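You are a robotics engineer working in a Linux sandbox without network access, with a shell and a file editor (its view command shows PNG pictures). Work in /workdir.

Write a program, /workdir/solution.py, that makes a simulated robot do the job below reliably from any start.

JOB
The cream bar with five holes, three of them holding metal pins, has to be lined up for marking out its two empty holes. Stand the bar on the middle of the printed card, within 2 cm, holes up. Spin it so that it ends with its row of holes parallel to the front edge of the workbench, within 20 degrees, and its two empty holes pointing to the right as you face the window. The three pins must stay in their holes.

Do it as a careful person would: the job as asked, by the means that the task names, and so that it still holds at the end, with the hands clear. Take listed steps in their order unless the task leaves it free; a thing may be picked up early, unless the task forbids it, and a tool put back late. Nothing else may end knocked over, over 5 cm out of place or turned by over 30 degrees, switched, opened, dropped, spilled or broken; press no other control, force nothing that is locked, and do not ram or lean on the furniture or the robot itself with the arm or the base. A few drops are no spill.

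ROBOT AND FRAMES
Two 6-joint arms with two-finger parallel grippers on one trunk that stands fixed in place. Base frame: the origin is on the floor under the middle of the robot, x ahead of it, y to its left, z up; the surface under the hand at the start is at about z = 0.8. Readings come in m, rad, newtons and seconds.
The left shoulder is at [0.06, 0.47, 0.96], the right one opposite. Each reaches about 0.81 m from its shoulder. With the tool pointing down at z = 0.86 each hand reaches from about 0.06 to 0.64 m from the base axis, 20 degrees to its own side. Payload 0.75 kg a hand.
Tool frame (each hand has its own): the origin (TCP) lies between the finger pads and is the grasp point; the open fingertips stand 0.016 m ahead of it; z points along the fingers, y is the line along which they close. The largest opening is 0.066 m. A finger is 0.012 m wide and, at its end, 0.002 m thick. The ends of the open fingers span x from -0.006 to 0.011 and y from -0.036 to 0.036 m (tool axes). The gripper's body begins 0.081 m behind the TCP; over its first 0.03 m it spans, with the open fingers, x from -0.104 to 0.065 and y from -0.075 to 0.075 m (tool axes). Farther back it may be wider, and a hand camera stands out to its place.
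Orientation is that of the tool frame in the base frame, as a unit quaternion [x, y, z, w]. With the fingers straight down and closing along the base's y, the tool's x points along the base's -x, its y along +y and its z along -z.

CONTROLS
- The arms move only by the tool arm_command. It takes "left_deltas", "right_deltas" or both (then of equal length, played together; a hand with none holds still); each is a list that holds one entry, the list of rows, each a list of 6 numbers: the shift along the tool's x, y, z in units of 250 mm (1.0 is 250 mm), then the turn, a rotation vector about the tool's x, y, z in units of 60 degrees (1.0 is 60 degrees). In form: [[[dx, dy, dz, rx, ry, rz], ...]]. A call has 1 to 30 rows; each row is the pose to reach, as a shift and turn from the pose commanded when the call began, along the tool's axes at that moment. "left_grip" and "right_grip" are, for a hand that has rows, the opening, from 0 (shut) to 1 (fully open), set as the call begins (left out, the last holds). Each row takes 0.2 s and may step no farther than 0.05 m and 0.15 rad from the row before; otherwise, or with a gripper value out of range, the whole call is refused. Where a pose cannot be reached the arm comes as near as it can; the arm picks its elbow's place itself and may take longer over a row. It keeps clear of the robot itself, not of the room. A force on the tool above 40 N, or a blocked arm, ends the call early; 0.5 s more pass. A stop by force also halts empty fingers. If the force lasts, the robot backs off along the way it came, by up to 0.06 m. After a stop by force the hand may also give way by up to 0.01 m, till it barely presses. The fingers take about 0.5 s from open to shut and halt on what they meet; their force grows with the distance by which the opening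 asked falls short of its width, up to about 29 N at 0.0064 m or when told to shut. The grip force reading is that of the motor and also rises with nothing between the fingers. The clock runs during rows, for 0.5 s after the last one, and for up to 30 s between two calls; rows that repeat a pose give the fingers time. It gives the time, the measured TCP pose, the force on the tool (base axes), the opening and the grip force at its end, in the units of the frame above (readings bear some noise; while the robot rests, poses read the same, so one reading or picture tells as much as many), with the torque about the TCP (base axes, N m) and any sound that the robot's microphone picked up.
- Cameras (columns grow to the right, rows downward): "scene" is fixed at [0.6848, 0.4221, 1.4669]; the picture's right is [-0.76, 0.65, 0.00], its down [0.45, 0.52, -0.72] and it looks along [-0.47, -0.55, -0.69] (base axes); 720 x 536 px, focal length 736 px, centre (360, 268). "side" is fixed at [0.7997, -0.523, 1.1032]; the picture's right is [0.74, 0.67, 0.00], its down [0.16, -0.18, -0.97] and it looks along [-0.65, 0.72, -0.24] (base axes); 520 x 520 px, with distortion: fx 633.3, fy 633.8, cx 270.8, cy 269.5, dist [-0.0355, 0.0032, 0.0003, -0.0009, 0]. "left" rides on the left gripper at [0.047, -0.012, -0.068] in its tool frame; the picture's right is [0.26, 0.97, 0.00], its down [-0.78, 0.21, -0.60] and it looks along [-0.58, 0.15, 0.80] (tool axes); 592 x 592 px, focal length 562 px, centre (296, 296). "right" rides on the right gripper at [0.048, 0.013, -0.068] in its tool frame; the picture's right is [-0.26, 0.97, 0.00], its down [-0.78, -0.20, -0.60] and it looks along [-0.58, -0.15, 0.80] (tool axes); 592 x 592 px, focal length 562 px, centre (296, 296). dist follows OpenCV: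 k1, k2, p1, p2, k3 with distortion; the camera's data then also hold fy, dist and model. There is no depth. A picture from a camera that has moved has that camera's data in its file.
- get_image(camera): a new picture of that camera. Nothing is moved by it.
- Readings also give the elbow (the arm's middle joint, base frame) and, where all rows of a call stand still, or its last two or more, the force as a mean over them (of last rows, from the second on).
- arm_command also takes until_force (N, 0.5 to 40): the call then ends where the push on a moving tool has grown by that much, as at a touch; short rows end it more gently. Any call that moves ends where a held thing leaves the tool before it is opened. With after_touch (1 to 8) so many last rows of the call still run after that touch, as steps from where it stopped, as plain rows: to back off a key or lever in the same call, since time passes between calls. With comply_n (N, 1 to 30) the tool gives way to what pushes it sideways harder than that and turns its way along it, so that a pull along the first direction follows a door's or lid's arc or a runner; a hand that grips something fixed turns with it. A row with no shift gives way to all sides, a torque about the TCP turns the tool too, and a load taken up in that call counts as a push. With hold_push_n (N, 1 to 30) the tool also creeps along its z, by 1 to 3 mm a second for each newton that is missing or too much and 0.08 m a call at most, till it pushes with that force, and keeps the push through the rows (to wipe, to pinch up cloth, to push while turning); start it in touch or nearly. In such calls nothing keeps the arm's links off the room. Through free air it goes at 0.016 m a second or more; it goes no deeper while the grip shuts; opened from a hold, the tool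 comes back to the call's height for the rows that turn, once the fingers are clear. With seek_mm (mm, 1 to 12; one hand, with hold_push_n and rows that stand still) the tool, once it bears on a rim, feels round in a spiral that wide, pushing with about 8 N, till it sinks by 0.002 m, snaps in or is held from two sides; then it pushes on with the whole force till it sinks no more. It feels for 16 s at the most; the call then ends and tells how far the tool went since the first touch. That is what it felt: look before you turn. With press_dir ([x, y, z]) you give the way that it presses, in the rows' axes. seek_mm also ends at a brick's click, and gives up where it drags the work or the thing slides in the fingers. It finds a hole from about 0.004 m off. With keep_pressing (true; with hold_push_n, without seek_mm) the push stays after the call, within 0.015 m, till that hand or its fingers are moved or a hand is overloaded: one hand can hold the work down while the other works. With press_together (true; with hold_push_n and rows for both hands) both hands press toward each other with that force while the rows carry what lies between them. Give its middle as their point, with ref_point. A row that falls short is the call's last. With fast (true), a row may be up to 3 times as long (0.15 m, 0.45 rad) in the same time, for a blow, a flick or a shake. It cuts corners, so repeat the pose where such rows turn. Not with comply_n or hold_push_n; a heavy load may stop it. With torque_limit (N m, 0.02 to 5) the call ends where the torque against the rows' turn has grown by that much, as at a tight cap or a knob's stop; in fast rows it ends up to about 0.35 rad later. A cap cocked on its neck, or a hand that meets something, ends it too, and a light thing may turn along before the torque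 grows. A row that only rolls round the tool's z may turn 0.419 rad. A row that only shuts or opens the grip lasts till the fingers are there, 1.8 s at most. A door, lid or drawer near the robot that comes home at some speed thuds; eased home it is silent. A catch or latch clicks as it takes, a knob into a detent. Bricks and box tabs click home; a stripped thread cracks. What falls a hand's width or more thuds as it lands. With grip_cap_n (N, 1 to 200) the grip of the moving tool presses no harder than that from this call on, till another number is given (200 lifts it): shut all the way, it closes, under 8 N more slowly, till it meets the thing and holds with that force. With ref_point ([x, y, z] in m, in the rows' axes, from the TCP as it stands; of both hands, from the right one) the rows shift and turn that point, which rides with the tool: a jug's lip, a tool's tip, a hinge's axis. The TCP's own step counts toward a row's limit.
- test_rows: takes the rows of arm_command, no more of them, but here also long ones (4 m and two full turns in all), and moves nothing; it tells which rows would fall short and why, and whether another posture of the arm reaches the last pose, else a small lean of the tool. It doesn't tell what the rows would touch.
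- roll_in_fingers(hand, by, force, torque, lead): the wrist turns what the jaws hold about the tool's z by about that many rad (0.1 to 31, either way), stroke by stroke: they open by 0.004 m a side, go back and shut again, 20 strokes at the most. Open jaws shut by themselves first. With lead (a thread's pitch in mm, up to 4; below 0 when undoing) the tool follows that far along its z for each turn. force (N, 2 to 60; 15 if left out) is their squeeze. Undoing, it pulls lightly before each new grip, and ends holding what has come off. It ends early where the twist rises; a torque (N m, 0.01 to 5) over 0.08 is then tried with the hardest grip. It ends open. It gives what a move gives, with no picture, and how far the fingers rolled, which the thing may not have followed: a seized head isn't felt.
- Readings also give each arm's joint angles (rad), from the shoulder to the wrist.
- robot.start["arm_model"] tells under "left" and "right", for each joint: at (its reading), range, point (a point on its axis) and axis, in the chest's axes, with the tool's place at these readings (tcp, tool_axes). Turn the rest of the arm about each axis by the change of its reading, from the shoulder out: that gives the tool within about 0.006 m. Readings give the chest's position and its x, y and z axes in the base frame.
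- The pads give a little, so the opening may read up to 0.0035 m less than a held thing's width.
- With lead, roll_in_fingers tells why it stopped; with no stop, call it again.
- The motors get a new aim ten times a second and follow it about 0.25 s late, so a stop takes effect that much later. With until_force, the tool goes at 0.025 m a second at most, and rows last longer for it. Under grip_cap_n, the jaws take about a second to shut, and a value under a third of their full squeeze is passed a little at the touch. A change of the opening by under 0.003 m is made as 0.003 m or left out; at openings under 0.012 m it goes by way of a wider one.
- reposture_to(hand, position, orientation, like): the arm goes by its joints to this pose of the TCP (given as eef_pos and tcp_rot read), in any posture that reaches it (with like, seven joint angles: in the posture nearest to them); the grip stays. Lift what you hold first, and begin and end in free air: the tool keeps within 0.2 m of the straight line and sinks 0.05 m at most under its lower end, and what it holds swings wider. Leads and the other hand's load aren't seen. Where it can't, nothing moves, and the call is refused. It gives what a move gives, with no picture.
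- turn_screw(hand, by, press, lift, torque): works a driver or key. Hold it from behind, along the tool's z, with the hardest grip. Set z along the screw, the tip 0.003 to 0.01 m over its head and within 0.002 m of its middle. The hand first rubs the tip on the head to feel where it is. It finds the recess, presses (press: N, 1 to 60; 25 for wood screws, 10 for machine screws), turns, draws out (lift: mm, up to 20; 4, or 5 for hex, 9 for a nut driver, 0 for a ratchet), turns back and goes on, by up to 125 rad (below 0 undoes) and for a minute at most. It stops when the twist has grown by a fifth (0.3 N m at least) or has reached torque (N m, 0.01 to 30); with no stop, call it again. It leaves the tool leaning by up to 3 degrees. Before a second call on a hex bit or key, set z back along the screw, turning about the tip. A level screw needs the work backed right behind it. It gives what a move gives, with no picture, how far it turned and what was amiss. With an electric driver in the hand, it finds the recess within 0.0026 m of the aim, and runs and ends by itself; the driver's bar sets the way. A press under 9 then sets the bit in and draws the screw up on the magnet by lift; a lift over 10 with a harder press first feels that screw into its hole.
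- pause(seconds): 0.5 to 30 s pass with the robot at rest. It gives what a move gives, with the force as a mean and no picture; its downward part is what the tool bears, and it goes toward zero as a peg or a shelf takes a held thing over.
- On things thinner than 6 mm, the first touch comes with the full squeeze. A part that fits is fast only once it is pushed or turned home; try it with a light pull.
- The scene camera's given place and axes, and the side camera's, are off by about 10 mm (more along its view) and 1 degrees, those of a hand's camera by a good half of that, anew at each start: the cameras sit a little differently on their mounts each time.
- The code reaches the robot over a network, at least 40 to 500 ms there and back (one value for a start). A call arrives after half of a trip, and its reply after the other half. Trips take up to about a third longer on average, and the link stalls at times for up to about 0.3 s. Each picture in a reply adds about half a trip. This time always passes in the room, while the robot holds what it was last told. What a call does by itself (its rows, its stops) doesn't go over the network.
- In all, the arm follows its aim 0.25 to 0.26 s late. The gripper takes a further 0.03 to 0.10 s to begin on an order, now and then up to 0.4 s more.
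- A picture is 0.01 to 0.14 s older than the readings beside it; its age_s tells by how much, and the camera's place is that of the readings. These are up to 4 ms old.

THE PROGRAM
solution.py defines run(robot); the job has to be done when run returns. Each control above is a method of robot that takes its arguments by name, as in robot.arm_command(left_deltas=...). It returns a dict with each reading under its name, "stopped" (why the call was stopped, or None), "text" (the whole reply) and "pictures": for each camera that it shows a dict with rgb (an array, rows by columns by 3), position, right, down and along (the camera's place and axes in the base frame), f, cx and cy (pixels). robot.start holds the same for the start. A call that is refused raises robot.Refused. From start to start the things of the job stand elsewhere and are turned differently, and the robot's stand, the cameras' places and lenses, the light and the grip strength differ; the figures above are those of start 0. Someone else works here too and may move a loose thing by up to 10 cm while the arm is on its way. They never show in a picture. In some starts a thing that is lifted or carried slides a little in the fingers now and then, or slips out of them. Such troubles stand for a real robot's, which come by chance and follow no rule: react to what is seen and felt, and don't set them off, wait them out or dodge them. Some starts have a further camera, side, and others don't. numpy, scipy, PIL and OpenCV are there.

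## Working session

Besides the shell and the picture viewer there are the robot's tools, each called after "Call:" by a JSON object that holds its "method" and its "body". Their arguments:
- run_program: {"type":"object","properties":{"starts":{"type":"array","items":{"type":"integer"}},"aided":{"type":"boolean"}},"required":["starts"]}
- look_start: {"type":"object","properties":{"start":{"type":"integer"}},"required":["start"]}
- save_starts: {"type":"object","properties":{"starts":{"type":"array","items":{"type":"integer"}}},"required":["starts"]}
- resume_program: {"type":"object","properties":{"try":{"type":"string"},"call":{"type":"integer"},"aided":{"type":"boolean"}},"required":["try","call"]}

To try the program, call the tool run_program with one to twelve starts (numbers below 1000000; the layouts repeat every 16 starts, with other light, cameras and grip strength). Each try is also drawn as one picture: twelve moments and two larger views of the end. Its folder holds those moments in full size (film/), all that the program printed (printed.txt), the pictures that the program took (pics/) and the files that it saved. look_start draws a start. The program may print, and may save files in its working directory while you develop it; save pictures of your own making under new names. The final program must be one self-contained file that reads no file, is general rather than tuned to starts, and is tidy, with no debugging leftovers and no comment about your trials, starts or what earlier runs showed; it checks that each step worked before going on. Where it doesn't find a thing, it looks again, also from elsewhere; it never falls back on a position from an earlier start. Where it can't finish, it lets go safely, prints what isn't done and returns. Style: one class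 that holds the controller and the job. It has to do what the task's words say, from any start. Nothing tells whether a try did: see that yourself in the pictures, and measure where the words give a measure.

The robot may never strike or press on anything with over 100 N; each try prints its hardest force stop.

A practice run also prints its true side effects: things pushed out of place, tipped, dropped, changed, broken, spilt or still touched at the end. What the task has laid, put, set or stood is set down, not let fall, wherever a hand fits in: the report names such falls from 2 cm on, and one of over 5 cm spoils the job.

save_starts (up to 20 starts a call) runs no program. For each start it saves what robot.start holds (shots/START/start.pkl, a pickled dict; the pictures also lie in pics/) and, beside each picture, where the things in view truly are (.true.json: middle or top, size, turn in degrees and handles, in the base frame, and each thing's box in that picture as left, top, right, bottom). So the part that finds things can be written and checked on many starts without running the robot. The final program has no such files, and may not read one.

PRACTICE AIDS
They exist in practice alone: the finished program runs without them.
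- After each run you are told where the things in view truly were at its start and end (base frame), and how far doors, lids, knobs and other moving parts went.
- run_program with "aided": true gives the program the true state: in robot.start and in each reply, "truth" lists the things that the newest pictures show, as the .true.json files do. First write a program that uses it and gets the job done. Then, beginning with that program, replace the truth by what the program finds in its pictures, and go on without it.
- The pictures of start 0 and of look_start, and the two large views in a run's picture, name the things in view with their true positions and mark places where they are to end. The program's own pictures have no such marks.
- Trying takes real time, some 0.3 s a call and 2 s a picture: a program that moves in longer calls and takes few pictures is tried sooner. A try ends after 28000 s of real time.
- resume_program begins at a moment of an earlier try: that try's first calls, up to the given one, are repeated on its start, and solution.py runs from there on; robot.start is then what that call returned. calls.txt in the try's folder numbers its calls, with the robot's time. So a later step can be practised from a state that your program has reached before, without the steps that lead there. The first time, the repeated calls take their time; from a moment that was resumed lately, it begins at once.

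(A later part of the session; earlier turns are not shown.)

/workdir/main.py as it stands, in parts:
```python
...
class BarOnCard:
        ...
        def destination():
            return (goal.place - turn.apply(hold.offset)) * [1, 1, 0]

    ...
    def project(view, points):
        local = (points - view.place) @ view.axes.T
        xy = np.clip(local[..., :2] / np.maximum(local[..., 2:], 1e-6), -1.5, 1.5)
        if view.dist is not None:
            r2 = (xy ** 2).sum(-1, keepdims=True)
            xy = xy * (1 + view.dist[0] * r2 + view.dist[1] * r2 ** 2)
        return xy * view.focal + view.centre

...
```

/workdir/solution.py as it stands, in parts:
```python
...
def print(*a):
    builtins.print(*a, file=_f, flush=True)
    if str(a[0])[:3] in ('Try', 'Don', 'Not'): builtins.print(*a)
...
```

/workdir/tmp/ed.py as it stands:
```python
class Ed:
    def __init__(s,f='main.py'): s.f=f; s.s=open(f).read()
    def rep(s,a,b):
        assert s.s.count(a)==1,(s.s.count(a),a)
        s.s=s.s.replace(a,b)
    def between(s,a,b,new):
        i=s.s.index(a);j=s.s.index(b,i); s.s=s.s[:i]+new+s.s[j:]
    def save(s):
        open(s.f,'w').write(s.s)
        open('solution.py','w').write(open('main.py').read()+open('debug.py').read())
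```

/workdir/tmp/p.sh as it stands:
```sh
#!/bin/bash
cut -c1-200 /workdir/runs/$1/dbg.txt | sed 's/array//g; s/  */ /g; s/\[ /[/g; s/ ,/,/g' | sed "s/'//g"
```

Call:
{"method": "run_program", "body": {"starts": [140,141,142,143,144,145,146,147,148,149,150,151], "aided": true}}

```text
start 140: the program ran to its end; ended at 72 s after 58 calls; force stops 0; side effects: none; picture: runs/019_start140/film.png
truly, at the start (base frame, m): pin rack middle [0.4, 0.1, 0.811], turned -30.0 degrees; test card middle [0.308, -0.087, 0.8], turned -82.0 degrees; dowel pin middle [0.352, 0.128, 0.831], turned -30.0 degrees; dowel pin middle [0.376, 0.114, 0.831], turned -30.0 degrees; dowel pin middle [0.4, 0.1, 0.831], turned -30.0 degrees
truly, at the end (base frame, m): pin rack middle [0.309, -0.092, 0.811], turned -90.0 degrees; test card middle [0.308, -0.087, 0.8], turned -82.0 degrees; medium bolt middle [0.643, -0.501, 0.807], turned -76.0 degrees; dowel pin middle [0.309, -0.093, 0.831], turned -101.0 degrees; medium bolt middle [0.652, -0.526, 0.807], turned -8.0 degrees; parts bin middle [0.664, -0.54, 0.838], turned -90.0 degrees; short bolt middle [0.671, -0.53, 0.814], turned -139.0 degrees; dowel pin middle [0.309, -0.064, 0.831], turned -89.0 degrees; short bolt middle [0.675, -0.528, 0.807], turned -123.0 degrees; medium bolt middle [0.683, -0.508, 0.807], turned -112.0 degrees; medium bolt middle [0.683, -0.534, 0.807], turned -124.0 degrees
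Trying again, because the arm was stopped (stopped in row 2 (left hand): the held thing left the tool; the commanded pose is now the measured one).
Done: the bar stands 4 mm off the card's middle and 1 deg askew, with its three pins in.

start 141: the program ran to its end; ended at 97 s after 74 calls; force stops 0; side effects: none; picture: runs/019_start141/film.png
truly, at the start (base frame, m): pin rack middle [0.45, 0.1, 0.811], turned -30.0 degrees; test card middle [0.363, -0.168, 0.8], turned 73.0 degrees; dowel pin middle [0.402, 0.128, 0.831], turned -30.0 degrees; dowel pin middle [0.426, 0.114, 0.831], turned -30.0 degrees; dowel pin middle [0.45, 0.1, 0.831], turned -30.0 degrees
truly, at the end (base frame, m): pin rack middle [0.363, -0.168, 0.811], turned -91.0 degrees; test card middle [0.363, -0.168, 0.8], turned 73.0 degrees; dowel pin middle [0.363, -0.168, 0.831], turned -91.0 degrees; dowel pin middle [0.363, -0.14, 0.831], turned -91.0 degrees; dowel pin middle [0.364, -0.112, 0.831], turned -91.0 degrees; silver housing bushing middle [0.57, -0.73, 0.829], slid to 0.0 (shut 0.0, open 0.012); bearing housing middle [0.57, -0.73, 0.812], turned -90.0 degrees
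truly, parts that move: silver housing bushing slides from 0 (shut) to 12 (open) mm: 0 at the start, 0 to 0 on the way, 0 at the end; vise release button slides from 0 (shut) to 6 (open) mm: -0 at the start, -0 to -0 on the way, -0 at the end
Trying again, because the bar slid too far down the fingers.
Done: the bar stands 1 mm off the card's middle and 1 deg askew, with its three pins in.

start 142: the program ran to its end; ended at 48 s after 40 calls; force stops 0; side effects: none; picture: runs/019_start142/film.png
truly, at the start (base frame, m): pin rack middle [0.45, 0.15, 0.811], turned -30.0 degrees; test card middle [0.353, -0.063, 0.8], turned 26.0 degrees; dowel pin middle [0.402, 0.178, 0.831], turned -30.0 degrees; dowel pin middle [0.426, 0.164, 0.831], turned -30.0 degrees; dowel pin middle [0.45, 0.15, 0.831], turned -30.0 degrees
truly, at the end (base frame, m): pin rack middle [0.355, -0.064, 0.811], turned -90.0 degrees; test card middle [0.353, -0.063, 0.8], turned 26.0 degrees; silver housing bushing middle [0.57, -0.68, 0.829], slid to 0.0 (shut 0.0, open 0.012); bearing housing middle [0.57, -0.68, 0.812], turned -90.0 degrees; dowel pin middle [0.355, -0.064, 0.831], turned -90.0 degrees; red housing bushing middle [0.57, -0.745, 0.829], slid to 0.0 (shut 0.0, open 0.012); medium bolt middle [0.693, -0.451, 0.807], turned -76.0 degrees
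truly, parts that move: silver housing bushing slides from 0 (shut) to 12 (open) mm: 0 at the start, 0 to 0 on the way, 0 at the end; red housing bushing slides from 0 (shut) to 12 (open) mm: 0 at the start, 0 to 0 on the way, 0 at the end
Done: the bar stands 2 mm off the card's middle and 0 deg askew, with its three pins in.

start 143: the program ran to its end; ended at 73 s after 67 calls; force stops 0; side effects: none; picture: runs/019_start143/film.png
truly, at the start (base frame, m): pin rack middle [0.45, 0.15, 0.811], turned -30.0 degrees; test card middle [0.337, -0.003, 0.8], turned 53.0 degrees; dowel pin middle [0.402, 0.178, 0.831], turned -30.0 degrees; dowel pin middle [0.426, 0.164, 0.831], turned -30.0 degrees; dowel pin middle [0.45, 0.15, 0.831], turned -30.0 degrees
truly, at the end (base frame, m): pin rack middle [0.336, -0.008, 0.811], turned -91.0 degrees; test card middle [0.337, -0.003, 0.8], turned 53.0 degrees; bearing housing middle [0.57, -0.68, 0.812], turned -90.0 degrees; dowel pin middle [0.337, 0.049, 0.831], turned -91.0 degrees; medium bolt middle [0.693, -0.451, 0.807], turned -76.0 degrees
Trying again, because the bar slid too far down the fingers.
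Done: the bar stands 5 mm off the card's middle and 1 deg askew, with its three pins in.

start 144: the program ran to its end; ended at 148 s after 105 calls; force stops 0; side effects: none; picture: runs/019_start144/film.png
truly, at the start (base frame, m): pin rack middle [0.4, 0.1, 0.811], turned -30.0 degrees; test card middle [0.457, -0.08, 0.8], turned 0.0 degrees; dowel pin middle [0.352, 0.128, 0.831], turned -30.0 degrees; dowel pin middle [0.376, 0.114, 0.831], turned -30.0 degrees; dowel pin middle [0.4, 0.1, 0.831], turned -30.0 degrees
truly, at the end (base frame, m): pin rack middle [0.461, -0.08, 0.811], turned -91.0 degrees; test card middle [0.457, -0.08, 0.8], turned 0.0 degrees; medium bolt middle [0.643, -0.501, 0.807], turned -76.0 degrees; test block middle [0.545, 0.74, 0.834], turned -102.0 degrees; medium bolt middle [0.652, -0.526, 0.807], turned -8.0 degrees; parts bin middle [0.664, -0.54, 0.838], turned -90.0 degrees; short bolt middle [0.671, -0.53, 0.814], turned -139.0 degrees; short bolt middle [0.675, -0.528, 0.807], turned -123.0 degrees; medium bolt middle [0.683, -0.508, 0.807], turned -112.0 degrees
truly, parts that move: vise release button slides from 0 (shut) to 6 (open) mm: -0 at the start, -0 to -0 on the way, -0 at the end; vise handle turns from 0 (shut) to 360 (open) degrees: 0 at the start, 0 to 0 on the way, 0 at the end
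Trying again, because the bar slid too far down the fingers.
Trying again, because the bar slid too far down the fingers.
Done: the bar stands 3 mm off the card's middle and 0 deg askew, with its three pins in.

start 145: the program ran to its end; ended at 85 s after 63 calls; force stops 0; side effects: none; picture: runs/019_start145/film.png
truly, at the start (base frame, m): pin rack middle [0.45, 0.1, 0.811], turned -30.0 degrees; test card middle [0.439, -0.053, 0.8], turned -46.0 degrees; dowel pin middle [0.402, 0.128, 0.831], turned -30.0 degrees; dowel pin middle [0.426, 0.114, 0.831], turned -30.0 degrees; dowel pin middle [0.45, 0.1, 0.831], turned -30.0 degrees
truly, at the end (base frame, m): pin rack middle [0.44, -0.054, 0.811], turned -91.0 degrees; test card middle [0.439, -0.053, 0.8], turned -46.0 degrees
truly, parts that move: vise release button slides from 0 (shut) to 6 (open) mm: -0 at the start, -0 to -0 on the way, -0 at the end
Done: the bar stands 1 mm off the card's middle and 1 deg askew, with its three pins in.

start 146: the program ran to its end; ended at 78 s after 69 calls; force stops 0; side effects: none; picture: runs/019_start146/film.png
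truly, at the start (base frame, m): pin rack middle [0.4, 0.05, 0.811], turned -30.0 degrees; test card middle [0.311, -0.215, 0.8], turned 19.0 degrees; dowel pin middle [0.352, 0.078, 0.831], turned -30.0 degrees; dowel pin middle [0.376, 0.064, 0.831], turned -30.0 degrees; dowel pin middle [0.4, 0.05, 0.831], turned -30.0 degrees
truly, at the end (base frame, m): pin rack middle [0.316, -0.214, 0.811], turned -89.0 degrees; test card middle [0.311, -0.215, 0.8], turned 19.0 degrees; dowel pin middle [0.316, -0.214, 0.831], turned -89.0 degrees; dowel pin middle [0.315, -0.186, 0.831], turned -89.0 degrees; dowel pin middle [0.315, -0.158, 0.831], turned -90.0 degrees; test block middle [0.545, 0.69, 0.834], turned -102.0 degrees; medium bolt middle [0.652, -0.577, 0.807], turned -8.0 degrees; parts bin middle [0.664, -0.59, 0.838], turned -90.0 degrees; silver housing bushing middle [0.52, -0.78, 0.829], slid to 0.0 (shut 0.0, open 0.012); short bolt middle [0.671, -0.58, 0.814], turned -139.0 degrees
truly, parts that move: silver housing bushing slides from 0 (shut) to 12 (open) mm: 0 at the start, 0 to 0 on the way, 0 at the end; vise release button slides from 0 (shut) to 6 (open) mm: -0 at the start, -0 to -0 on the way, -0 at the end
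Done: the bar stands 3 mm off the card's middle and 1 deg askew, with its three pins in.

start 147: the program ran to its end; ended at 50 s after 35 calls; force stops 0; side effects: none; picture: runs/019_start147/film.png
truly, at the start (base frame, m): pin rack middle [0.45, 0.15, 0.811], turned -30.0 degrees; test card middle [0.465, -0.015, 0.8], turned -90.0 degrees; dowel pin middle [0.402, 0.178, 0.831], turned -30.0 degrees; dowel pin middle [0.426, 0.164, 0.831], turned -30.0 degrees; dowel pin middle [0.45, 0.15, 0.831], turned -30.0 degrees
truly, at the end (base frame, m): pin rack middle [0.467, -0.021, 0.811], turned -89.0 degrees; test card middle [0.465, -0.015, 0.8], turned -90.0 degrees; bearing housing middle [0.57, -0.68, 0.812], turned -90.0 degrees; medium bolt middle [0.693, -0.451, 0.807], turned -76.0 degrees
Done: the bar stands 8 mm off the card's middle and 0 deg askew, with its three pins in.

start 148: the program ran to its end; ended at 91 s after 83 calls; force stops 0; side effects: none; picture: runs/019_start148/film.png
truly, at the start (base frame, m): pin rack middle [0.45, 0.15, 0.811], turned -30.0 degrees; test card middle [0.348, -0.019, 0.8], turned -133.0 degrees; dowel pin middle [0.402, 0.178, 0.831], turned -30.0 degrees; dowel pin middle [0.426, 0.164, 0.831], turned -30.0 degrees; dowel pin middle [0.45, 0.15, 0.831], turned -30.0 degrees
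truly, at the end (base frame, m): pin rack middle [0.35, -0.026, 0.811], turned -90.0 degrees; test card middle [0.346, -0.02, 0.8], turned -133.0 degrees; silver housing bushing middle [0.57, -0.68, 0.829], slid to 0.0 (shut 0.0, open 0.012); bearing housing middle [0.57, -0.68, 0.812], turned -90.0 degrees; medium bolt middle [0.693, -0.451, 0.807], turned -76.0 degrees
truly, parts that move: vise release button slides from 0 (shut) to 6 (open) mm: -0 at the start, -0 to -0 on the way, -0 at the end; silver housing bushing slides from 0 (shut) to 12 (open) mm: 0 at the start, 0 to 0 on the way, 0 at the end
Trying again, because the arm was stopped (stopped in row 1 (left hand): the held thing left the tool; the commanded pose is now the measured one).
Trying again, because the arm was stopped (stopped in row 1 (left hand): the held thing left the tool; the commanded pose is now the measured one).
Done: the bar stands 7 mm off the card's middle and 0 deg askew, with its three pins in.

start 149: the program ran to its end; ended at 94 s after 67 calls; force stops 0; side effects: none; picture: runs/019_start149/film.png
truly, at the start (base frame, m): pin rack middle [0.45, 0.1, 0.811], turned -30.0 degrees; test card middle [0.325, -0.171, 0.8], turned 12.0 degrees; dowel pin middle [0.402, 0.128, 0.831], turned -30.0 degrees; dowel pin middle [0.426, 0.114, 0.831], turned -30.0 degrees; dowel pin middle [0.45, 0.1, 0.831], turned -30.0 degrees
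truly, at the end (base frame, m): pin rack middle [0.329, -0.171, 0.811], turned -91.0 degrees; test card middle [0.325, -0.171, 0.8], turned 12.0 degrees; dowel pin middle [0.33, -0.171, 0.831], turned -91.0 degrees; dowel pin middle [0.33, -0.143, 0.831], turned -91.0 degrees; dowel pin middle [0.331, -0.115, 0.831], turned -91.0 degrees; silver housing bushing middle [0.57, -0.73, 0.829], slid to 0.0 (shut 0.0, open 0.012); bearing housing middle [0.57, -0.73, 0.812], turned -90.0 degrees
truly, parts that move: silver housing bushing slides from 0 (shut) to 12 (open) mm: 0 at the start, 0 to 0 on the way, 0 at the end
Done: the bar stands 7 mm off the card's middle and 0 deg askew, with its three pins in.

start 150: the program ran to its end; ended at 127 s after 81 calls; force stops 0; side effects: none; picture: runs/019_start150/film.png
truly, at the start (base frame, m): pin rack middle [0.45, 0.15, 0.811], turned -30.0 degrees; test card middle [0.382, -0.044, 0.8], turned -90.0 degrees; dowel pin middle [0.402, 0.178, 0.831], turned -30.0 degrees; dowel pin middle [0.426, 0.164, 0.831], turned -30.0 degrees; dowel pin middle [0.45, 0.15, 0.831], turned -30.0 degrees
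truly, at the end (base frame, m): pin rack middle [0.374, -0.051, 0.811], turned -90.0 degrees; test card middle [0.374, -0.05, 0.8], turned -93.0 degrees; bearing housing middle [0.57, -0.68, 0.812], turned -90.0 degrees
Trying again, because the bar slid too far down the fingers.
Trying again, because the bar slid too far down the fingers.
Done: the bar stands 2 mm off the card's middle and 0 deg askew, with its three pins in.

start 151: the program ran to its end; ended at 94 s after 81 calls; force stops 0; side effects: none; picture: runs/019_start151/film.png
truly, at the start (base frame, m): pin rack middle [0.45, 0.15, 0.811], turned -30.0 degrees; test card middle [0.405, -0.083, 0.8], turned 16.0 degrees; dowel pin middle [0.402, 0.178, 0.831], turned -30.0 degrees; dowel pin middle [0.426, 0.164, 0.831], turned -30.0 degrees; dowel pin middle [0.45, 0.15, 0.831], turned -30.0 degrees
truly, at the end (base frame, m): pin rack middle [0.408, -0.081, 0.811], turned -91.0 degrees; test card middle [0.405, -0.083, 0.8], turned 16.0 degrees; silver housing bushing middle [0.57, -0.68, 0.829], slid to 0.0 (shut 0.0, open 0.012); bearing housing middle [0.57, -0.68, 0.812], turned -90.0 degrees; dowel pin middle [0.407, -0.081, 0.831], turned -91.0 degrees
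truly, parts that move: vise release button slides from 0 (shut) to 6 (open) mm: -0 at the start, -0 to -0 on the way, -0 at the end; silver housing bushing slides from 0 (shut) to 12 (open) mm: 0 at the start, 0 to 0 on the way, 0 at the end
Trying again, because the arm was stopped (stopped in row 1 (right hand): the held thing left the tool; the commanded pose is now the measured one).
Done: the bar stands 3 mm off the card's middle and 1 deg askew, with its three pins in.
```

```bash
cd /workdir && tmp/p.sh 019_start150 | sed 's/, {.*//' | grep -v "^ look\|^ follow" | cut -c1-175 | sed -n '18,200p'
```

```text
 25.5 carry l d[-9. -32.7 3.1] -> [436.7 125.4 848.7] gap 43.7 G 33.3 Fz -1.4 bar [0.441, 0.121, 0.838] y-40.0 t2 card [0.382, -0.044] -90.0 
 innovation [0. 0. -0.] [-0. -0.8 0.1]
 27.5 carry l d[-12.7 -34.1 -11.6] -> [425.8 91.9 839.9] gap 43.7 G 32.6 Fz -1.8 bar [0.429, 0.087, 0.829] y-50.0 t1 card [0.382, -0.044] -90.0 
 innovation [0.3 -0. -0. ] [-0. -0.7 -0.2]
 29.5 carry l d[-10.9 -33.2 -2.7] -> [415.3 56.3 836. ] gap 43.7 G 33.0 Fz -1.6 bar [0.418, 0.051, 0.824] y-59.0 t1 card [0.382, -0.044] -90.0 
 innovation [-0.2 0. 1.7] [-0.1 -0.6 0.1]
 31.7 carry l d[-9.4 -30.4 -0.6] -> [408. 27.4 839.1] gap 43.3 G 32.8 Fz 0.9 bar [0.408, 0.027, 0.811] y-71.0 t0 card [0.373, -0.051] -93.0 
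 innovation [-5.5 -0. -16.9] [-0.5 -0.5 -1.3]
Trying again, because the bar slid too far down the fingers.
 33.7 set_down l d[-0. -0. -5.] -> [408.2 26.5 838.9] gap 43.3 G 33.3 Fz 8.1 bar [0.408, 0.026, 0.811] y-71.0 t0 card [0.373, -0.051] -93.0 
 35.0 set_down l d[-0. 0. -7.] -> [409.3 24.1 839. ] gap 43.3 G 32.9 Fz 12.4 bar [0.409, 0.024, 0.811] y-71.0 t0 card [0.373, -0.051] -93.0 
 36.3 set_down l d[0. 0. 11.] -> [408.9 24.5 839. ] gap 43.3 G 32.5 Fz 1.3 bar [0.408, 0.024, 0.811] y-71.0 t0 card [0.373, -0.05] -93.0 
 38.5 let_go l d[0 0 0] -> [408.4 24.6 839.3] gap 66.0 G 0.0 Fz 0.2 bar [0.408, 0.024, 0.811] y-71.0 t0 card [0.373, -0.05] -93.0 
 40.8 withdraw l d[-8.5 21.1 87.8] -> [394.8 45.1 904.7] gap 66.0 G 0.1 Fz -7.8 bar [0.408, 0.024, 0.811] y-71.0 t0 card [0.373, -0.05] -93.0 
 42.1 withdraw l d[5.1 0.6 22.4] -> [399.4 46.7 926.5] gap 66.0 G 0.1 Fz -8.6 bar [0.408, 0.024, 0.811] y-71.0 t0 card [0.373, -0.05] -93.0 
 45.2 park l d[-99.4 403.3 103.5] -> [301.7 449.8 1034. ] gap 66.0 G 0.1 Fz 3.9 bar [0.408, 0.024, 0.811] y-71.0 t0 card [0.373, -0.05] -93.0 
 find (([414.1, 18.8, 821.6]), ([0., -0.1, -70.4]), 0.98
 card OK [380. -58. 799.6] yaw 267 score 13.52 q 0.93 vis 0.70 known True
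PLAN left 0 14 [380. -58. 822.] -89
 53.0 look_down_on l d[57.9 -360.7 -114.9] -> [357.9 94.5 916.6] gap 66.0 G 0.0 Fz -3.1 bar [0.408, 0.024, 0.811] y-71.0 t0 card [0.373, -0.05] -93.0 
 find (([406.7, 23.9, 823.6]), ([-1.8, -1.4, -71.4]), 0.98
 56.1 pick l d[46.8 -51.9 -57.1] -> [402. 42.5 861.2] gap 66.0 G 0.0 Fz 1.9 bar [0.408, 0.024, 0.811] y-71.0 t0 card [0.373, -0.05] -93.0 
 innovation [1.3 -1.7 0.1] [0.2 0.2 -0.1]
 58.5 pick l d[4.4 -10.1 -36.5] -> [407.3 34.1 823.9] gap 66.0 G 0.0 Fz 3.2 bar [0.408, 0.024, 0.811] y-71.0 t0 card [0.373, -0.05] -93.0 
 innovation [2.6 -0.4 0.6] [0. 0.2 -0. ]
 60.5 pick l d[0 0 0] -> [407.6 33.5 824. ] gap 43.7 G 33.3 Fz 3.3 bar [0.41, 0.024, 0.811] y-71.0 t0 card [0.373, -0.05] -93.0 
 62.0 lift l d[0. 0. 18.] -> [405.2 35.8 824.9] gap 43.7 G 32.9 Fz -7.8 bar [0.407, 0.027, 0.812] y-71.0 t1 card [0.373, -0.05] -93.0 
 63.5 lift l d[0. 0. 17.1] -> [402.8 37.6 828.7] gap 43.7 G 32.9 Fz -11.5 bar [0.405, 0.029, 0.816] y-72.0 t2 card [0.373, -0.05] -93.0 
 64.8 lift l d[0. 0. 13.3] -> [403.5 36.9 842.4] gap 43.7 G 33.3 Fz -12.4 bar [0.406, 0.028, 0.83] y-72.0 t2 card [0.373, -0.05] -93.0 
 66.0 lift l d[-0. -0. -8.] -> [404.6 35.4 843.5] gap 43.7 G 32.9 Fz -5.8 bar [0.407, 0.027, 0.831] y-72.0 t2 card [0.373, -0.05] -93.0 
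 innovation [-0.2 -0.3 0.2] [0.6 0. 0.1]
 68.0 carry l d[-9.9 -26.3 -4.7] -> [397.3 9.1 856.6] gap 43.7 G 32.8 Fz -1.9 bar [0.399, 0.0, 0.838] y-78.0 t1 card [0.373, -0.05] -93.0 
 innovation [-0.5 -0.2 -6.1] [0.1 0.2 -0.6]
 70.2 carry l d[-12.4 -26.7 -11.7] -> [385.9 -19. 846.6] gap 44.4 G 0.1 Fz 0.9 bar [0.385, -0.027, 0.811] y-85.0 t0 card [0.373, -0.05] -93.0 
 innovation [-2.1 -1.5 -17.5] [0.4 0.6 -1.5]
Trying again, because the bar slid too far down the fingers.
 72.2 set_down l d[-0. -0. -5.] -> [386.1 -20. 847.4] gap 26.0 G 0.1 Fz -1.5 bar [0.385, -0.027, 0.811] y-85.0 t0 card [0.373, -0.05] -93.0 stopped in row 1 (left hand): the h
 73.5 let_go l d[0 0 0] -> [386.1 -20. 847.3] gap 66.0 G 0.1 Fz 0.2 bar [0.385, -0.027, 0.811] y-85.0 t0 card [0.373, -0.05] -93.0 
 75.6 withdraw l d[-3. 20.6 80. ] -> [380.7 0.5 909.4] gap 66.0 G 0.1 Fz -8.2 bar [0.385, -0.027, 0.811] y-85.0 t0 card [0.373, -0.05] -93.0 
 79.2 park l d[-80.7 449.5 120.6] -> [297.1 452.5 1032.8] gap 66.0 G 0.1 Fz -2.0 bar [0.385, -0.027, 0.811] y-85.0 t0 card [0.373, -0.05] -93.0 
 find (([391.8, -32.7, 821.7]), ([-0.1, -0.1, -84.1]), 0.97
 card OK [382. -54. 799.7] yaw 267 score 1.89 q 0.88 vis 0.09 known True
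PLAN right 3.1 8 [382. -54. 822.] -89
 mount [47.9 10. -70.6]
 86.5 look_down_on r d[79. 337.8 -107. ] -> [376.3 -119.4 916.1] gap 66.0 G 0.0 Fz -3.6 bar [0.385, -0.027, 0.811] y-85.0 t0 card [0.373, -0.05] -93.0 
 find (([388.4, -30.5, 818.4]), ([0.5, -1.3, -84.8]), 1.0
 89.8 pick r d[9.1 99. -58.6] -> [382.7 -19.2 855.7] gap 66.0 G 0.1 Fz 1.1 bar [0.385, -0.027, 0.811] y-85.0 t0 card [0.373, -0.05] -93.0 
 innovation [1. 0.8 -0. ] [0.4 -0.1 -0.1]
 91.6 pick r d[3.4 -2. 1.7] -> [384.3 -16.1 855.8] gap 66.0 G 0.1 Fz 2.1 bar [0.385, -0.027, 0.811] y-85.0 t0 card [0.373, -0.05] -93.0 
 innovation [-2. -0.9 -0.2] [-0.2 0.1 -0.2]
 94.1 pick r d[0.3 1.8 -34.2] -> [390.3 -12.3 826.5] gap 66.0 G 0.1 Fz 5.9 bar [0.385, -0.027, 0.811] y-85.0 t0 card [0.373, -0.05] -93.0 
 innovation [-0.4 0.2 0.3] [0.1 0. 0.3]
 95.9 pick r d[-5.6 -1.6 -4.6] -> [387.9 -13.8 821.6] gap 66.0 G 0.1 Fz 3.0 bar [0.385, -0.027, 0.811] y-85.0 t0 card [0.373, -0.05] -93.0 
 innovation [0. 0.3 0.1] [-0.1 0. 0.2]
 98.1 pick r d[0 0 0] -> [387.1 -13.8 821.1] gap 43.7 G 32.8 Fz 5.5 bar [0.388, -0.026, 0.811] y-85.0 t0 card [0.374, -0.05] -93.0 
 99.6 lift r d[0. 0. 18.] -> [383.6 -18.1 821.4] gap 43.7 G 32.7 Fz -5.0 bar [0.384, -0.031, 0.812] y-85.0 t1 card [0.374, -0.05] -93.0 
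 101.1 lift r d[0. 0. 17.7] -> [381.3 -21.5 826. ] gap 43.7 G 33.1 Fz -9.7 bar [0.381, -0.035, 0.817] y-85.0 t2 card [0.374, -0.05] -93.0 
 102.4 lift r d[0. 0. 13.1] -> [380.7 -22. 836.9] gap 43.7 G 33.0 Fz -11.8 bar [0.38, -0.035, 0.828] y-85.0 t3 card [0.374, -0.05] -93.0 
 103.5 lift r d[-0. -0. -8.] -> [381.6 -20.6 837.7] gap 43.7 G 32.9 Fz -4.8 bar [0.381, -0.033, 0.828] y-85.0 t2 card [0.374, -0.05] -93.0 
 innovation [0.4 0. -0.3] [-0.1 0.6 0.1]
 105.4 carry r d[-5.3 -14.3 -1.3] -> [376.1 -31.8 833.9] gap 43.7 G 32.8 Fz -5.8 bar [0.375, -0.044, 0.824] y-90.0 t1 card [0.374, -0.05] -93.0 
 innovation [0.1 0.1 -0.1] [0.2 0.3 -0.5]
 107.2 carry r d[0.2 -3. 0. ] -> [376.5 -35.4 834.3] gap 43.7 G 32.7 Fz -7.0 bar [0.375, -0.048, 0.825] y-90.0 t1 card [0.374, -0.05] -93.0 
 innovation [-0. 0.1 -0.1] [0.2 0.3 -0.4]
 109.2 set_down r d[-0. -0. -12.8] -> [377.9 -33.9 831.3] gap 43.7 G 32.8 Fz -2.4 bar [0.377, -0.047, 0.821] y-90.0 t1 card [0.374, -0.05] -93.0 
 110.5 set_down r d[-1.4 -1.5 -7. ] -> [377.3 -35.2 825.3] gap 43.7 G 32.6 Fz -2.2 bar [0.377, -0.048, 0.815] y-90.0 t2 card [0.374, -0.05] -93.0 
 111.8 set_down r d[-0. -0. -7.] -> [377.5 -34.9 823.5] gap 43.7 G 33.1 Fz 1.7 bar [0.377, -0.047, 0.814] y-90.0 t2 card [0.374, -0.05] -93.0 
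 113.2 set_down r d[-0. -0. -7.] -> [378.3 -33.8 822.8] gap 43.7 G 32.9 Fz 4.0 bar [0.378, -0.046, 0.813] y-90.0 t1 card [0.374, -0.05] -93.0 
 114.5 set_down r d[0. 0. 18.] -> [375. -37.8 821.7] gap 43.7 G 33.1 Fz -8.6 bar [0.375, -0.05, 0.812] y-90.0 t0 card [0.374, -0.05] -93.0 
 115.8 let_go r d[0 0 0] -> [375.3 -38. 822.5] gap 65.5 G 0.1 Fz -5.5 bar [0.374, -0.051, 0.811] y-90.0 t0 card [0.374, -0.05] -93.0 
 118.3 withdraw r d[-0. -15.8 106.3] -> [373.8 -53.4 925. ] gap 65.5 G 0.1 Fz -8.6 bar [0.374, -0.051, 0.811] y-90.0 t0 card [0.374, -0.05] -93.0 
 122.0 park r d[-73.8 -396.6 105. ] -> [300.7 -450.2 1033.9] gap 65.5 G 0.1 Fz 4.6 bar [0.374, -0.051, 0.811] y-90.0 t0 card [0.374, -0.05] -93.0 
 find (([381.2, -57., 821.7]), ([-0.1, -0.1, -89.4]), 0.95
 card OK [380. -58. 799.7] yaw 267 score 7.66 q 0.92 vis 0.28 known True
 find (([381.2, -57., 821.7]), ([-0.1, -0., -89.4]), 0.95
Done: the bar stands 2 mm off the cards middle and 0 deg askew, with its three pins in.
```

```bash
cd /workdir && sed -n 593,596p main.py && cat > tmp/e19.py <<'EOF'
import sys; sys.path.insert(0,'tmp')
from ed import Ed
e=Ed()
e.rep("np.linalg.norm(destination() - start) / 0.04, abs(spin) / 0.3)","np.linalg.norm(destination() - start) / 0.03, abs(spin) / 0.22)")
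e.rep('''        """Takes the bar low over the bench, in short stretches, to just above the goal."""
''','''        """Takes the bar low over the bench to just above the goal.

        The hold is checked after each short stretch, so that a sliding bar cannot drag the card far.
        """
''')
e.rep("""        shafts = (self.project(view, shaft + bar.turn.apply([pitches * self.PITCH, 0, 0])) for pitches in (0, -1, -2))
""","""        shafts = (self.project(view, shaft - bar.turn.apply([hole * self.PITCH, 0, 0])) for hole in range(3))
""")
e.save()
EOF
python tmp/e19.py && grep -v "self.dbg = card" main.py > solution.py && python -c "import solution" && python -m pyflakes solution.py 2>&1 | head; awk 'length>112{print FILENAME": "FNR": "length}' solution.py; grep -n "dbg\|truth\|open(\|pickle" solution.py; wc solution.py; sed -n 1,48p solution.py; sed -n 135,265p solution.py
```

```text
        shaft = bar.place + np.linspace(0.012, 0.033, 8)[:, None, None] * self.UP + across
        light = cv2.GaussianBlur(view.light, (0, 0), 0.7)
        shafts = (self.project(view, shaft + bar.turn.apply([pitches * self.PITCH, 0, 0])) for pitches in (0, -1, -2))
        return all(np.median(np.ptp(self.sample(light, pixels), axis=1)) > 0.13 for pixels in shafts)
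python3.13: No module named pyflakes
  761  4626 40755 solution.py
"""Stands the pin bar on the middle of the printed card, its empty holes pointing to the right."""
from contextlib import suppress
from itertools import product
from types import SimpleNamespace

import cv2
import numpy as np
from scipy.optimize import least_squares
from scipy.spatial.transform import Rotation


class Setback(Exception):
    """A step has not worked; the job goes on from a fresh look."""


class BarOnCard:
    """Looks, plans one carry, makes it and looks again, until the bar is seen to stand right.

    The bar's frame lies in the middle of its top face, with x toward the empty holes and z up.
    Lengths are in m and angles in rad unless said otherwise.
    """

    GOOD_DISTANCE, GOOD_ANGLE = 0.012, np.radians(10)  # well inside the job's limits, as cameras err
    BENCH_Z = 0.8
    LENGTH, WIDTH, HEIGHT = 0.150, 0.044, 0.022
    PITCH, HOLE_RADIUS, PIN_RADIUS, PIN_HEIGHT = 0.028, 0.0055, 0.005, 0.034
    BALANCE = -0.010  # the pins draw the centre of mass to their side
    CARD = (0.127, 0.076)
    # The card's print as boxes about its middle: left, right, bottom, top (mm) and darkness.
    PRINT = ((-55, 13, 24.8, 31.4, 0.45), (-53, -39, 8.3, 15, 0.35), (-53, -34, -4.5, 2.2, 0.35),
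             (-50.5, -31, -16.5, -10.5, 0.33), (-51, -31, -29.7, -23.2, 0.35),
             (-12.5, 15.5, 8, 15.3, 0.24), (-18, 0, -4.3, 2.6, 0.42),
             (-18, 16.5, -17, -10.4, 0.48), (-14.5, 40.5, -29.3, -23, 0.27),
             (-20.5, 56, 6.3, 7.3, 0.35), (-20.5, 56, -6.3, -5.3, 0.35),
             (-20.5, 56, -18.9, -17.9, 0.35), (-20.5, 56, -31.6, -30.6, 0.35))
    CELL = 0.002  # of pictures laid flat on the bench

    SIDES = {"left": 1, "right": -1}
    FINGERTIP, WRIST = 0.0165, 0.2  # ahead of and behind the TCP
    TIP_CORNERS, PAD_X = (0.0085, -0.0013), 0.003  # along the tool's x
    REACH = 0.585  # from shoulder to wrist, with the elbow still bent
    # Leans (degrees) by the way the hand faces on the bar. Facing the holes, its camera is over the pins.
    LEANS = {0: (0, 8, 14), np.pi: (0, 8, 14, 20, 26, 32)}
    TIP_CLEARANCE, CARRY_HEIGHT = 0.006, 0.015
    GRIP = 0.4  # squeezes the bar with full force, yet is too wide to catch a pin
    UP = np.array([0.0, 0.0, 1.0])
    FRESH_STARTS, CARRIES = 3, 12

                yield self.look_down_on(self.bar, grasp, 0.27)
        for (x, y, z), hand in product(((0.24, 0.08, 1.08), (0.14, 0.12, 1.1), (0.36, 0.1, 1.05),
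                                        (0.22, 0.26, 1.08)), ("right", "left")):
            self.park(but=hand)
            self.move(hand, [x, y * self.SIDES[hand], z], self.pointing(0))
            yield self.look(hand)

    # ------------------------------------------------------------------ planning

    def plan(self, bar, card):
        """A grasp and where it takes the bar: onto the card, or to where another grasp can go on."""
        goal = self.standing(card.place, self.edge.right)

        def costs(stand):
            return np.array([self.strain(grasp, stand) for grasp in self.grasps])

        first, last = costs(bar), costs(goal)
        direct = first + last
        options = [(direct.min(), self.grasps[direct.argmin()], goal)]
        for x, y in product(np.arange(0.26, 0.53, 0.02), np.arange(-0.14, 0.15, 0.02)):
            if self.edge.inward @ [x, y] - self.edge.offset < 0.07:
                continue
            for yaw in (goal.yaw, goal.yaw + self.wrap(bar.yaw - goal.yaw) / 2):
                relay = self.standing([x, y], yaw)
                middle = costs(relay)
                way = np.linalg.norm(relay.place - bar.place) + np.linalg.norm(relay.place - goal.place)
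                cost = 2 + (first + middle).min() + (middle + last).min() + 2 * way + 2 * (yaw != goal.yaw)
                options.append((cost, self.grasps[(first + middle).argmin()], relay))
        cost, grasp, stand = min(options, key=lambda option: option[0])
        if not np.isfinite(cost):
            raise Setback("the bar or the card is out of reach")
        return grasp, stand

    def best_lean(self, planned, bar, goal):
        """The least awkward of the grasps that differ from the planned one only in their lean."""
        alike = [grasp for grasp in self.grasps if (grasp.hand, grasp.facing) == (planned.hand, planned.facing)]
        return min([planned, *alike], key=lambda grasp: self.strain(grasp, bar) + self.strain(grasp, goal))

    def strain(self, grasp, stand):
        """How awkward this grasp is with the bar standing so; infinite where the arm cannot do it."""
        heading = stand.yaw + grasp.facing
        ahead = np.array([np.cos(heading), np.sin(heading), 0])
        wrist = (stand.place + self.BALANCE * np.cos(grasp.facing) * ahead
                 + self.WRIST * (np.cos(grasp.lean) * self.UP - np.sin(grasp.lean) * ahead))
        arm = wrist - self.readings["chest position"] - self.robot.start["arm_model"][grasp.hand]["point"][1]
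        stretch, bearing = np.linalg.norm(arm), np.arctan2(arm[1], arm[0])
        roll = self.wrap(heading - bearing)
        if not 0.2 < stretch < self.REACH or abs(roll) > 1.9 or abs(bearing + roll) > 3.0:
            return np.inf
        return ((grasp.lean / 0.33) ** 4 + (max(stretch - 0.55, 0) / 0.018) ** 2 + 0.1 * roll ** 2
                + 0.5 * grasp.failures ** 2)

    def grasp_pose(self, grasp, stand, back):
        """The tool's pose with the fingers across the bar at its centre of mass, or so far back from it."""
        turn = self.pointing(stand.yaw + grasp.facing, grasp.lean)
        depth = self.FINGERTIP * np.cos(grasp.lean) + 0.009 * np.sin(grasp.lean)
        offset = [self.BALANCE + self.PAD_X * np.cos(grasp.facing), 0, self.TIP_CLEARANCE + depth - self.HEIGHT]
        return stand.place + stand.turn.apply(offset) - turn.apply([0, 0, back]), turn

    def standing(self, place, yaw):
        return SimpleNamespace(place=np.array([*place[:2], self.BENCH_Z + self.HEIGHT]), yaw=yaw,
                               turn=Rotation.from_euler("z", yaw))

    def shifted(self, stand, shift):
        return self.standing(stand.place + shift, stand.yaw)

    @staticmethod
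    def pointing(heading, lean=0.0):
        """Fingers down and leaning toward the heading, in which the hand's camera looks too."""
        return Rotation.from_euler("ZY", [heading, np.pi - lean])

    @staticmethod
    def wrap(angle):
        return (angle + np.pi) % (2 * np.pi) - np.pi

    # ------------------------------------------------------------------ handling the bar

    def approach(self, grasp, surveyed):
        """Brings the hand over the bar, and returns the bar as the hand's camera finds it."""
        for distance in (0.21, 0.27):
            view = self.look_down_on(surveyed, grasp, distance)
            bar = self.find_bar(view)
            if bar:
                break
        else:
            raise Setback("the hand's camera did not find the bar")
        turned = abs(self.wrap(bar.yaw - surveyed.yaw))
        bar = self.level(view, bar, surveyed.yaw)
        if turned > 0.25 or np.linalg.norm((bar.place - surveyed.place)[:2]) > 0.045:
            raise Setback("the bar is not where it was seen")
        return bar

    def pick(self, grasp, bar):
        """Steers the open fingers round the bar by the hand's camera and shuts them."""
        hand = grasp.hand
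        for back, step, low, high in ((0.036, 0.02, [-0.006, -0.003, -0.008], [0.006, 0.003, 0.008]),
                                      (0, 0.01, [-0.008, -0.005, -0.005], [0.008, 0.005, 0.002])):
            for _ in range(7):
                self.move(hand, *self.grasp_pose(grasp, bar, back), step)
                view = self.look(hand)
                bar = self.level(view, self.follow_bar(view, bar), bar.yaw)
                (place, turn), (at, facing) = self.grasp_pose(grasp, bar, back), self.pose(hand)
                error = bar.turn.inv().apply(at - place)
                if (low < error).all() and (error < high).all() and (turn * facing.inv()).magnitude() < 0.06:
                    break
            else:
                raise Setback("the fingers did not line up with the bar")

        self.send(hand, grip=self.GRIP)
        if not self.holding(hand):
            raise Setback("the fingers did not close on the bar")
        at, facing = self.pose(hand)
        offset = facing.inv().apply(bar.place - at) * [1, 0, 1]
        return SimpleNamespace(grasp=grasp, origin=bar.place, offset=offset, floor=at[2], slid=0.0)

    def carry(self, hold, goal):
        """Takes the bar low over the bench to just above the goal.

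        The hold is checked after each short stretch, so that a sliding bar cannot drag the card far.
        """
        hand = hold.grasp.hand
        turn = self.pointing(goal.yaw + hold.grasp.facing, hold.grasp.lean)

        def destination():
            return (goal.place - turn.apply(hold.offset)) * [1, 1, 0]

        self.lift(hold)
        start, facing = self.pose(hand)
        start[2], heading = 0, self.heading(facing)
        spin = self.heading(turn) - heading
        stretches = int(max(np.linalg.norm(destination() - start) / 0.03, abs(spin) / 0.22)) + 1
```

```bash
cd /workdir && python - <<'EOF'
import re
s=open('solution.py').read()
names=set(re.findall(r'def (\w+)',s))|set(re.findall(r'\b([A-Z][A-Z_]{1,})\b',s))|{'suppress','product','SimpleNamespace','least_squares','Rotation','cv2'}
print([n for n in names if len(re.findall(r'\b'+n+r'\b',s))<2])
EOF
grep -n "#" solution.py | grep -v -- "-----"
```

```text
['MORPH_CLOSE', '__init__', 'TM_CCORR', 'INTER_LINEAR', 'BORDER_REPLICATE', 'MORPH_ELLIPSE', 'MORPH_OPEN', 'ZY', 'MORPH_TOPHAT']
23:    GOOD_DISTANCE, GOOD_ANGLE = 0.012, np.radians(10)  # well inside the job's limits, as cameras err
27:    BALANCE = -0.010  # the pins draw the centre of mass to their side
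29:    # The card's print as boxes about its middle: left, right, bottom, top (mm) and darkness.
36:    CELL = 0.002  # of pictures laid flat on the bench
39:    FINGERTIP, WRIST = 0.0165, 0.2  # ahead of and behind the TCP
40:    TIP_CORNERS, PAD_X = (0.0085, -0.0013), 0.003  # along the tool's x
41:    REACH = 0.585  # from shoulder to wrist, with the elbow still bent
42:    # Leans (degrees) by the way the hand faces on the bar. Facing the holes, its camera is over the pins.
45:    GRIP = 0.4  # squeezes the bar with full force, yet is too wide to catch a pin
639:            # Holes and the black pin are dark, the brass pin is yellow, and the rim is faint.
```

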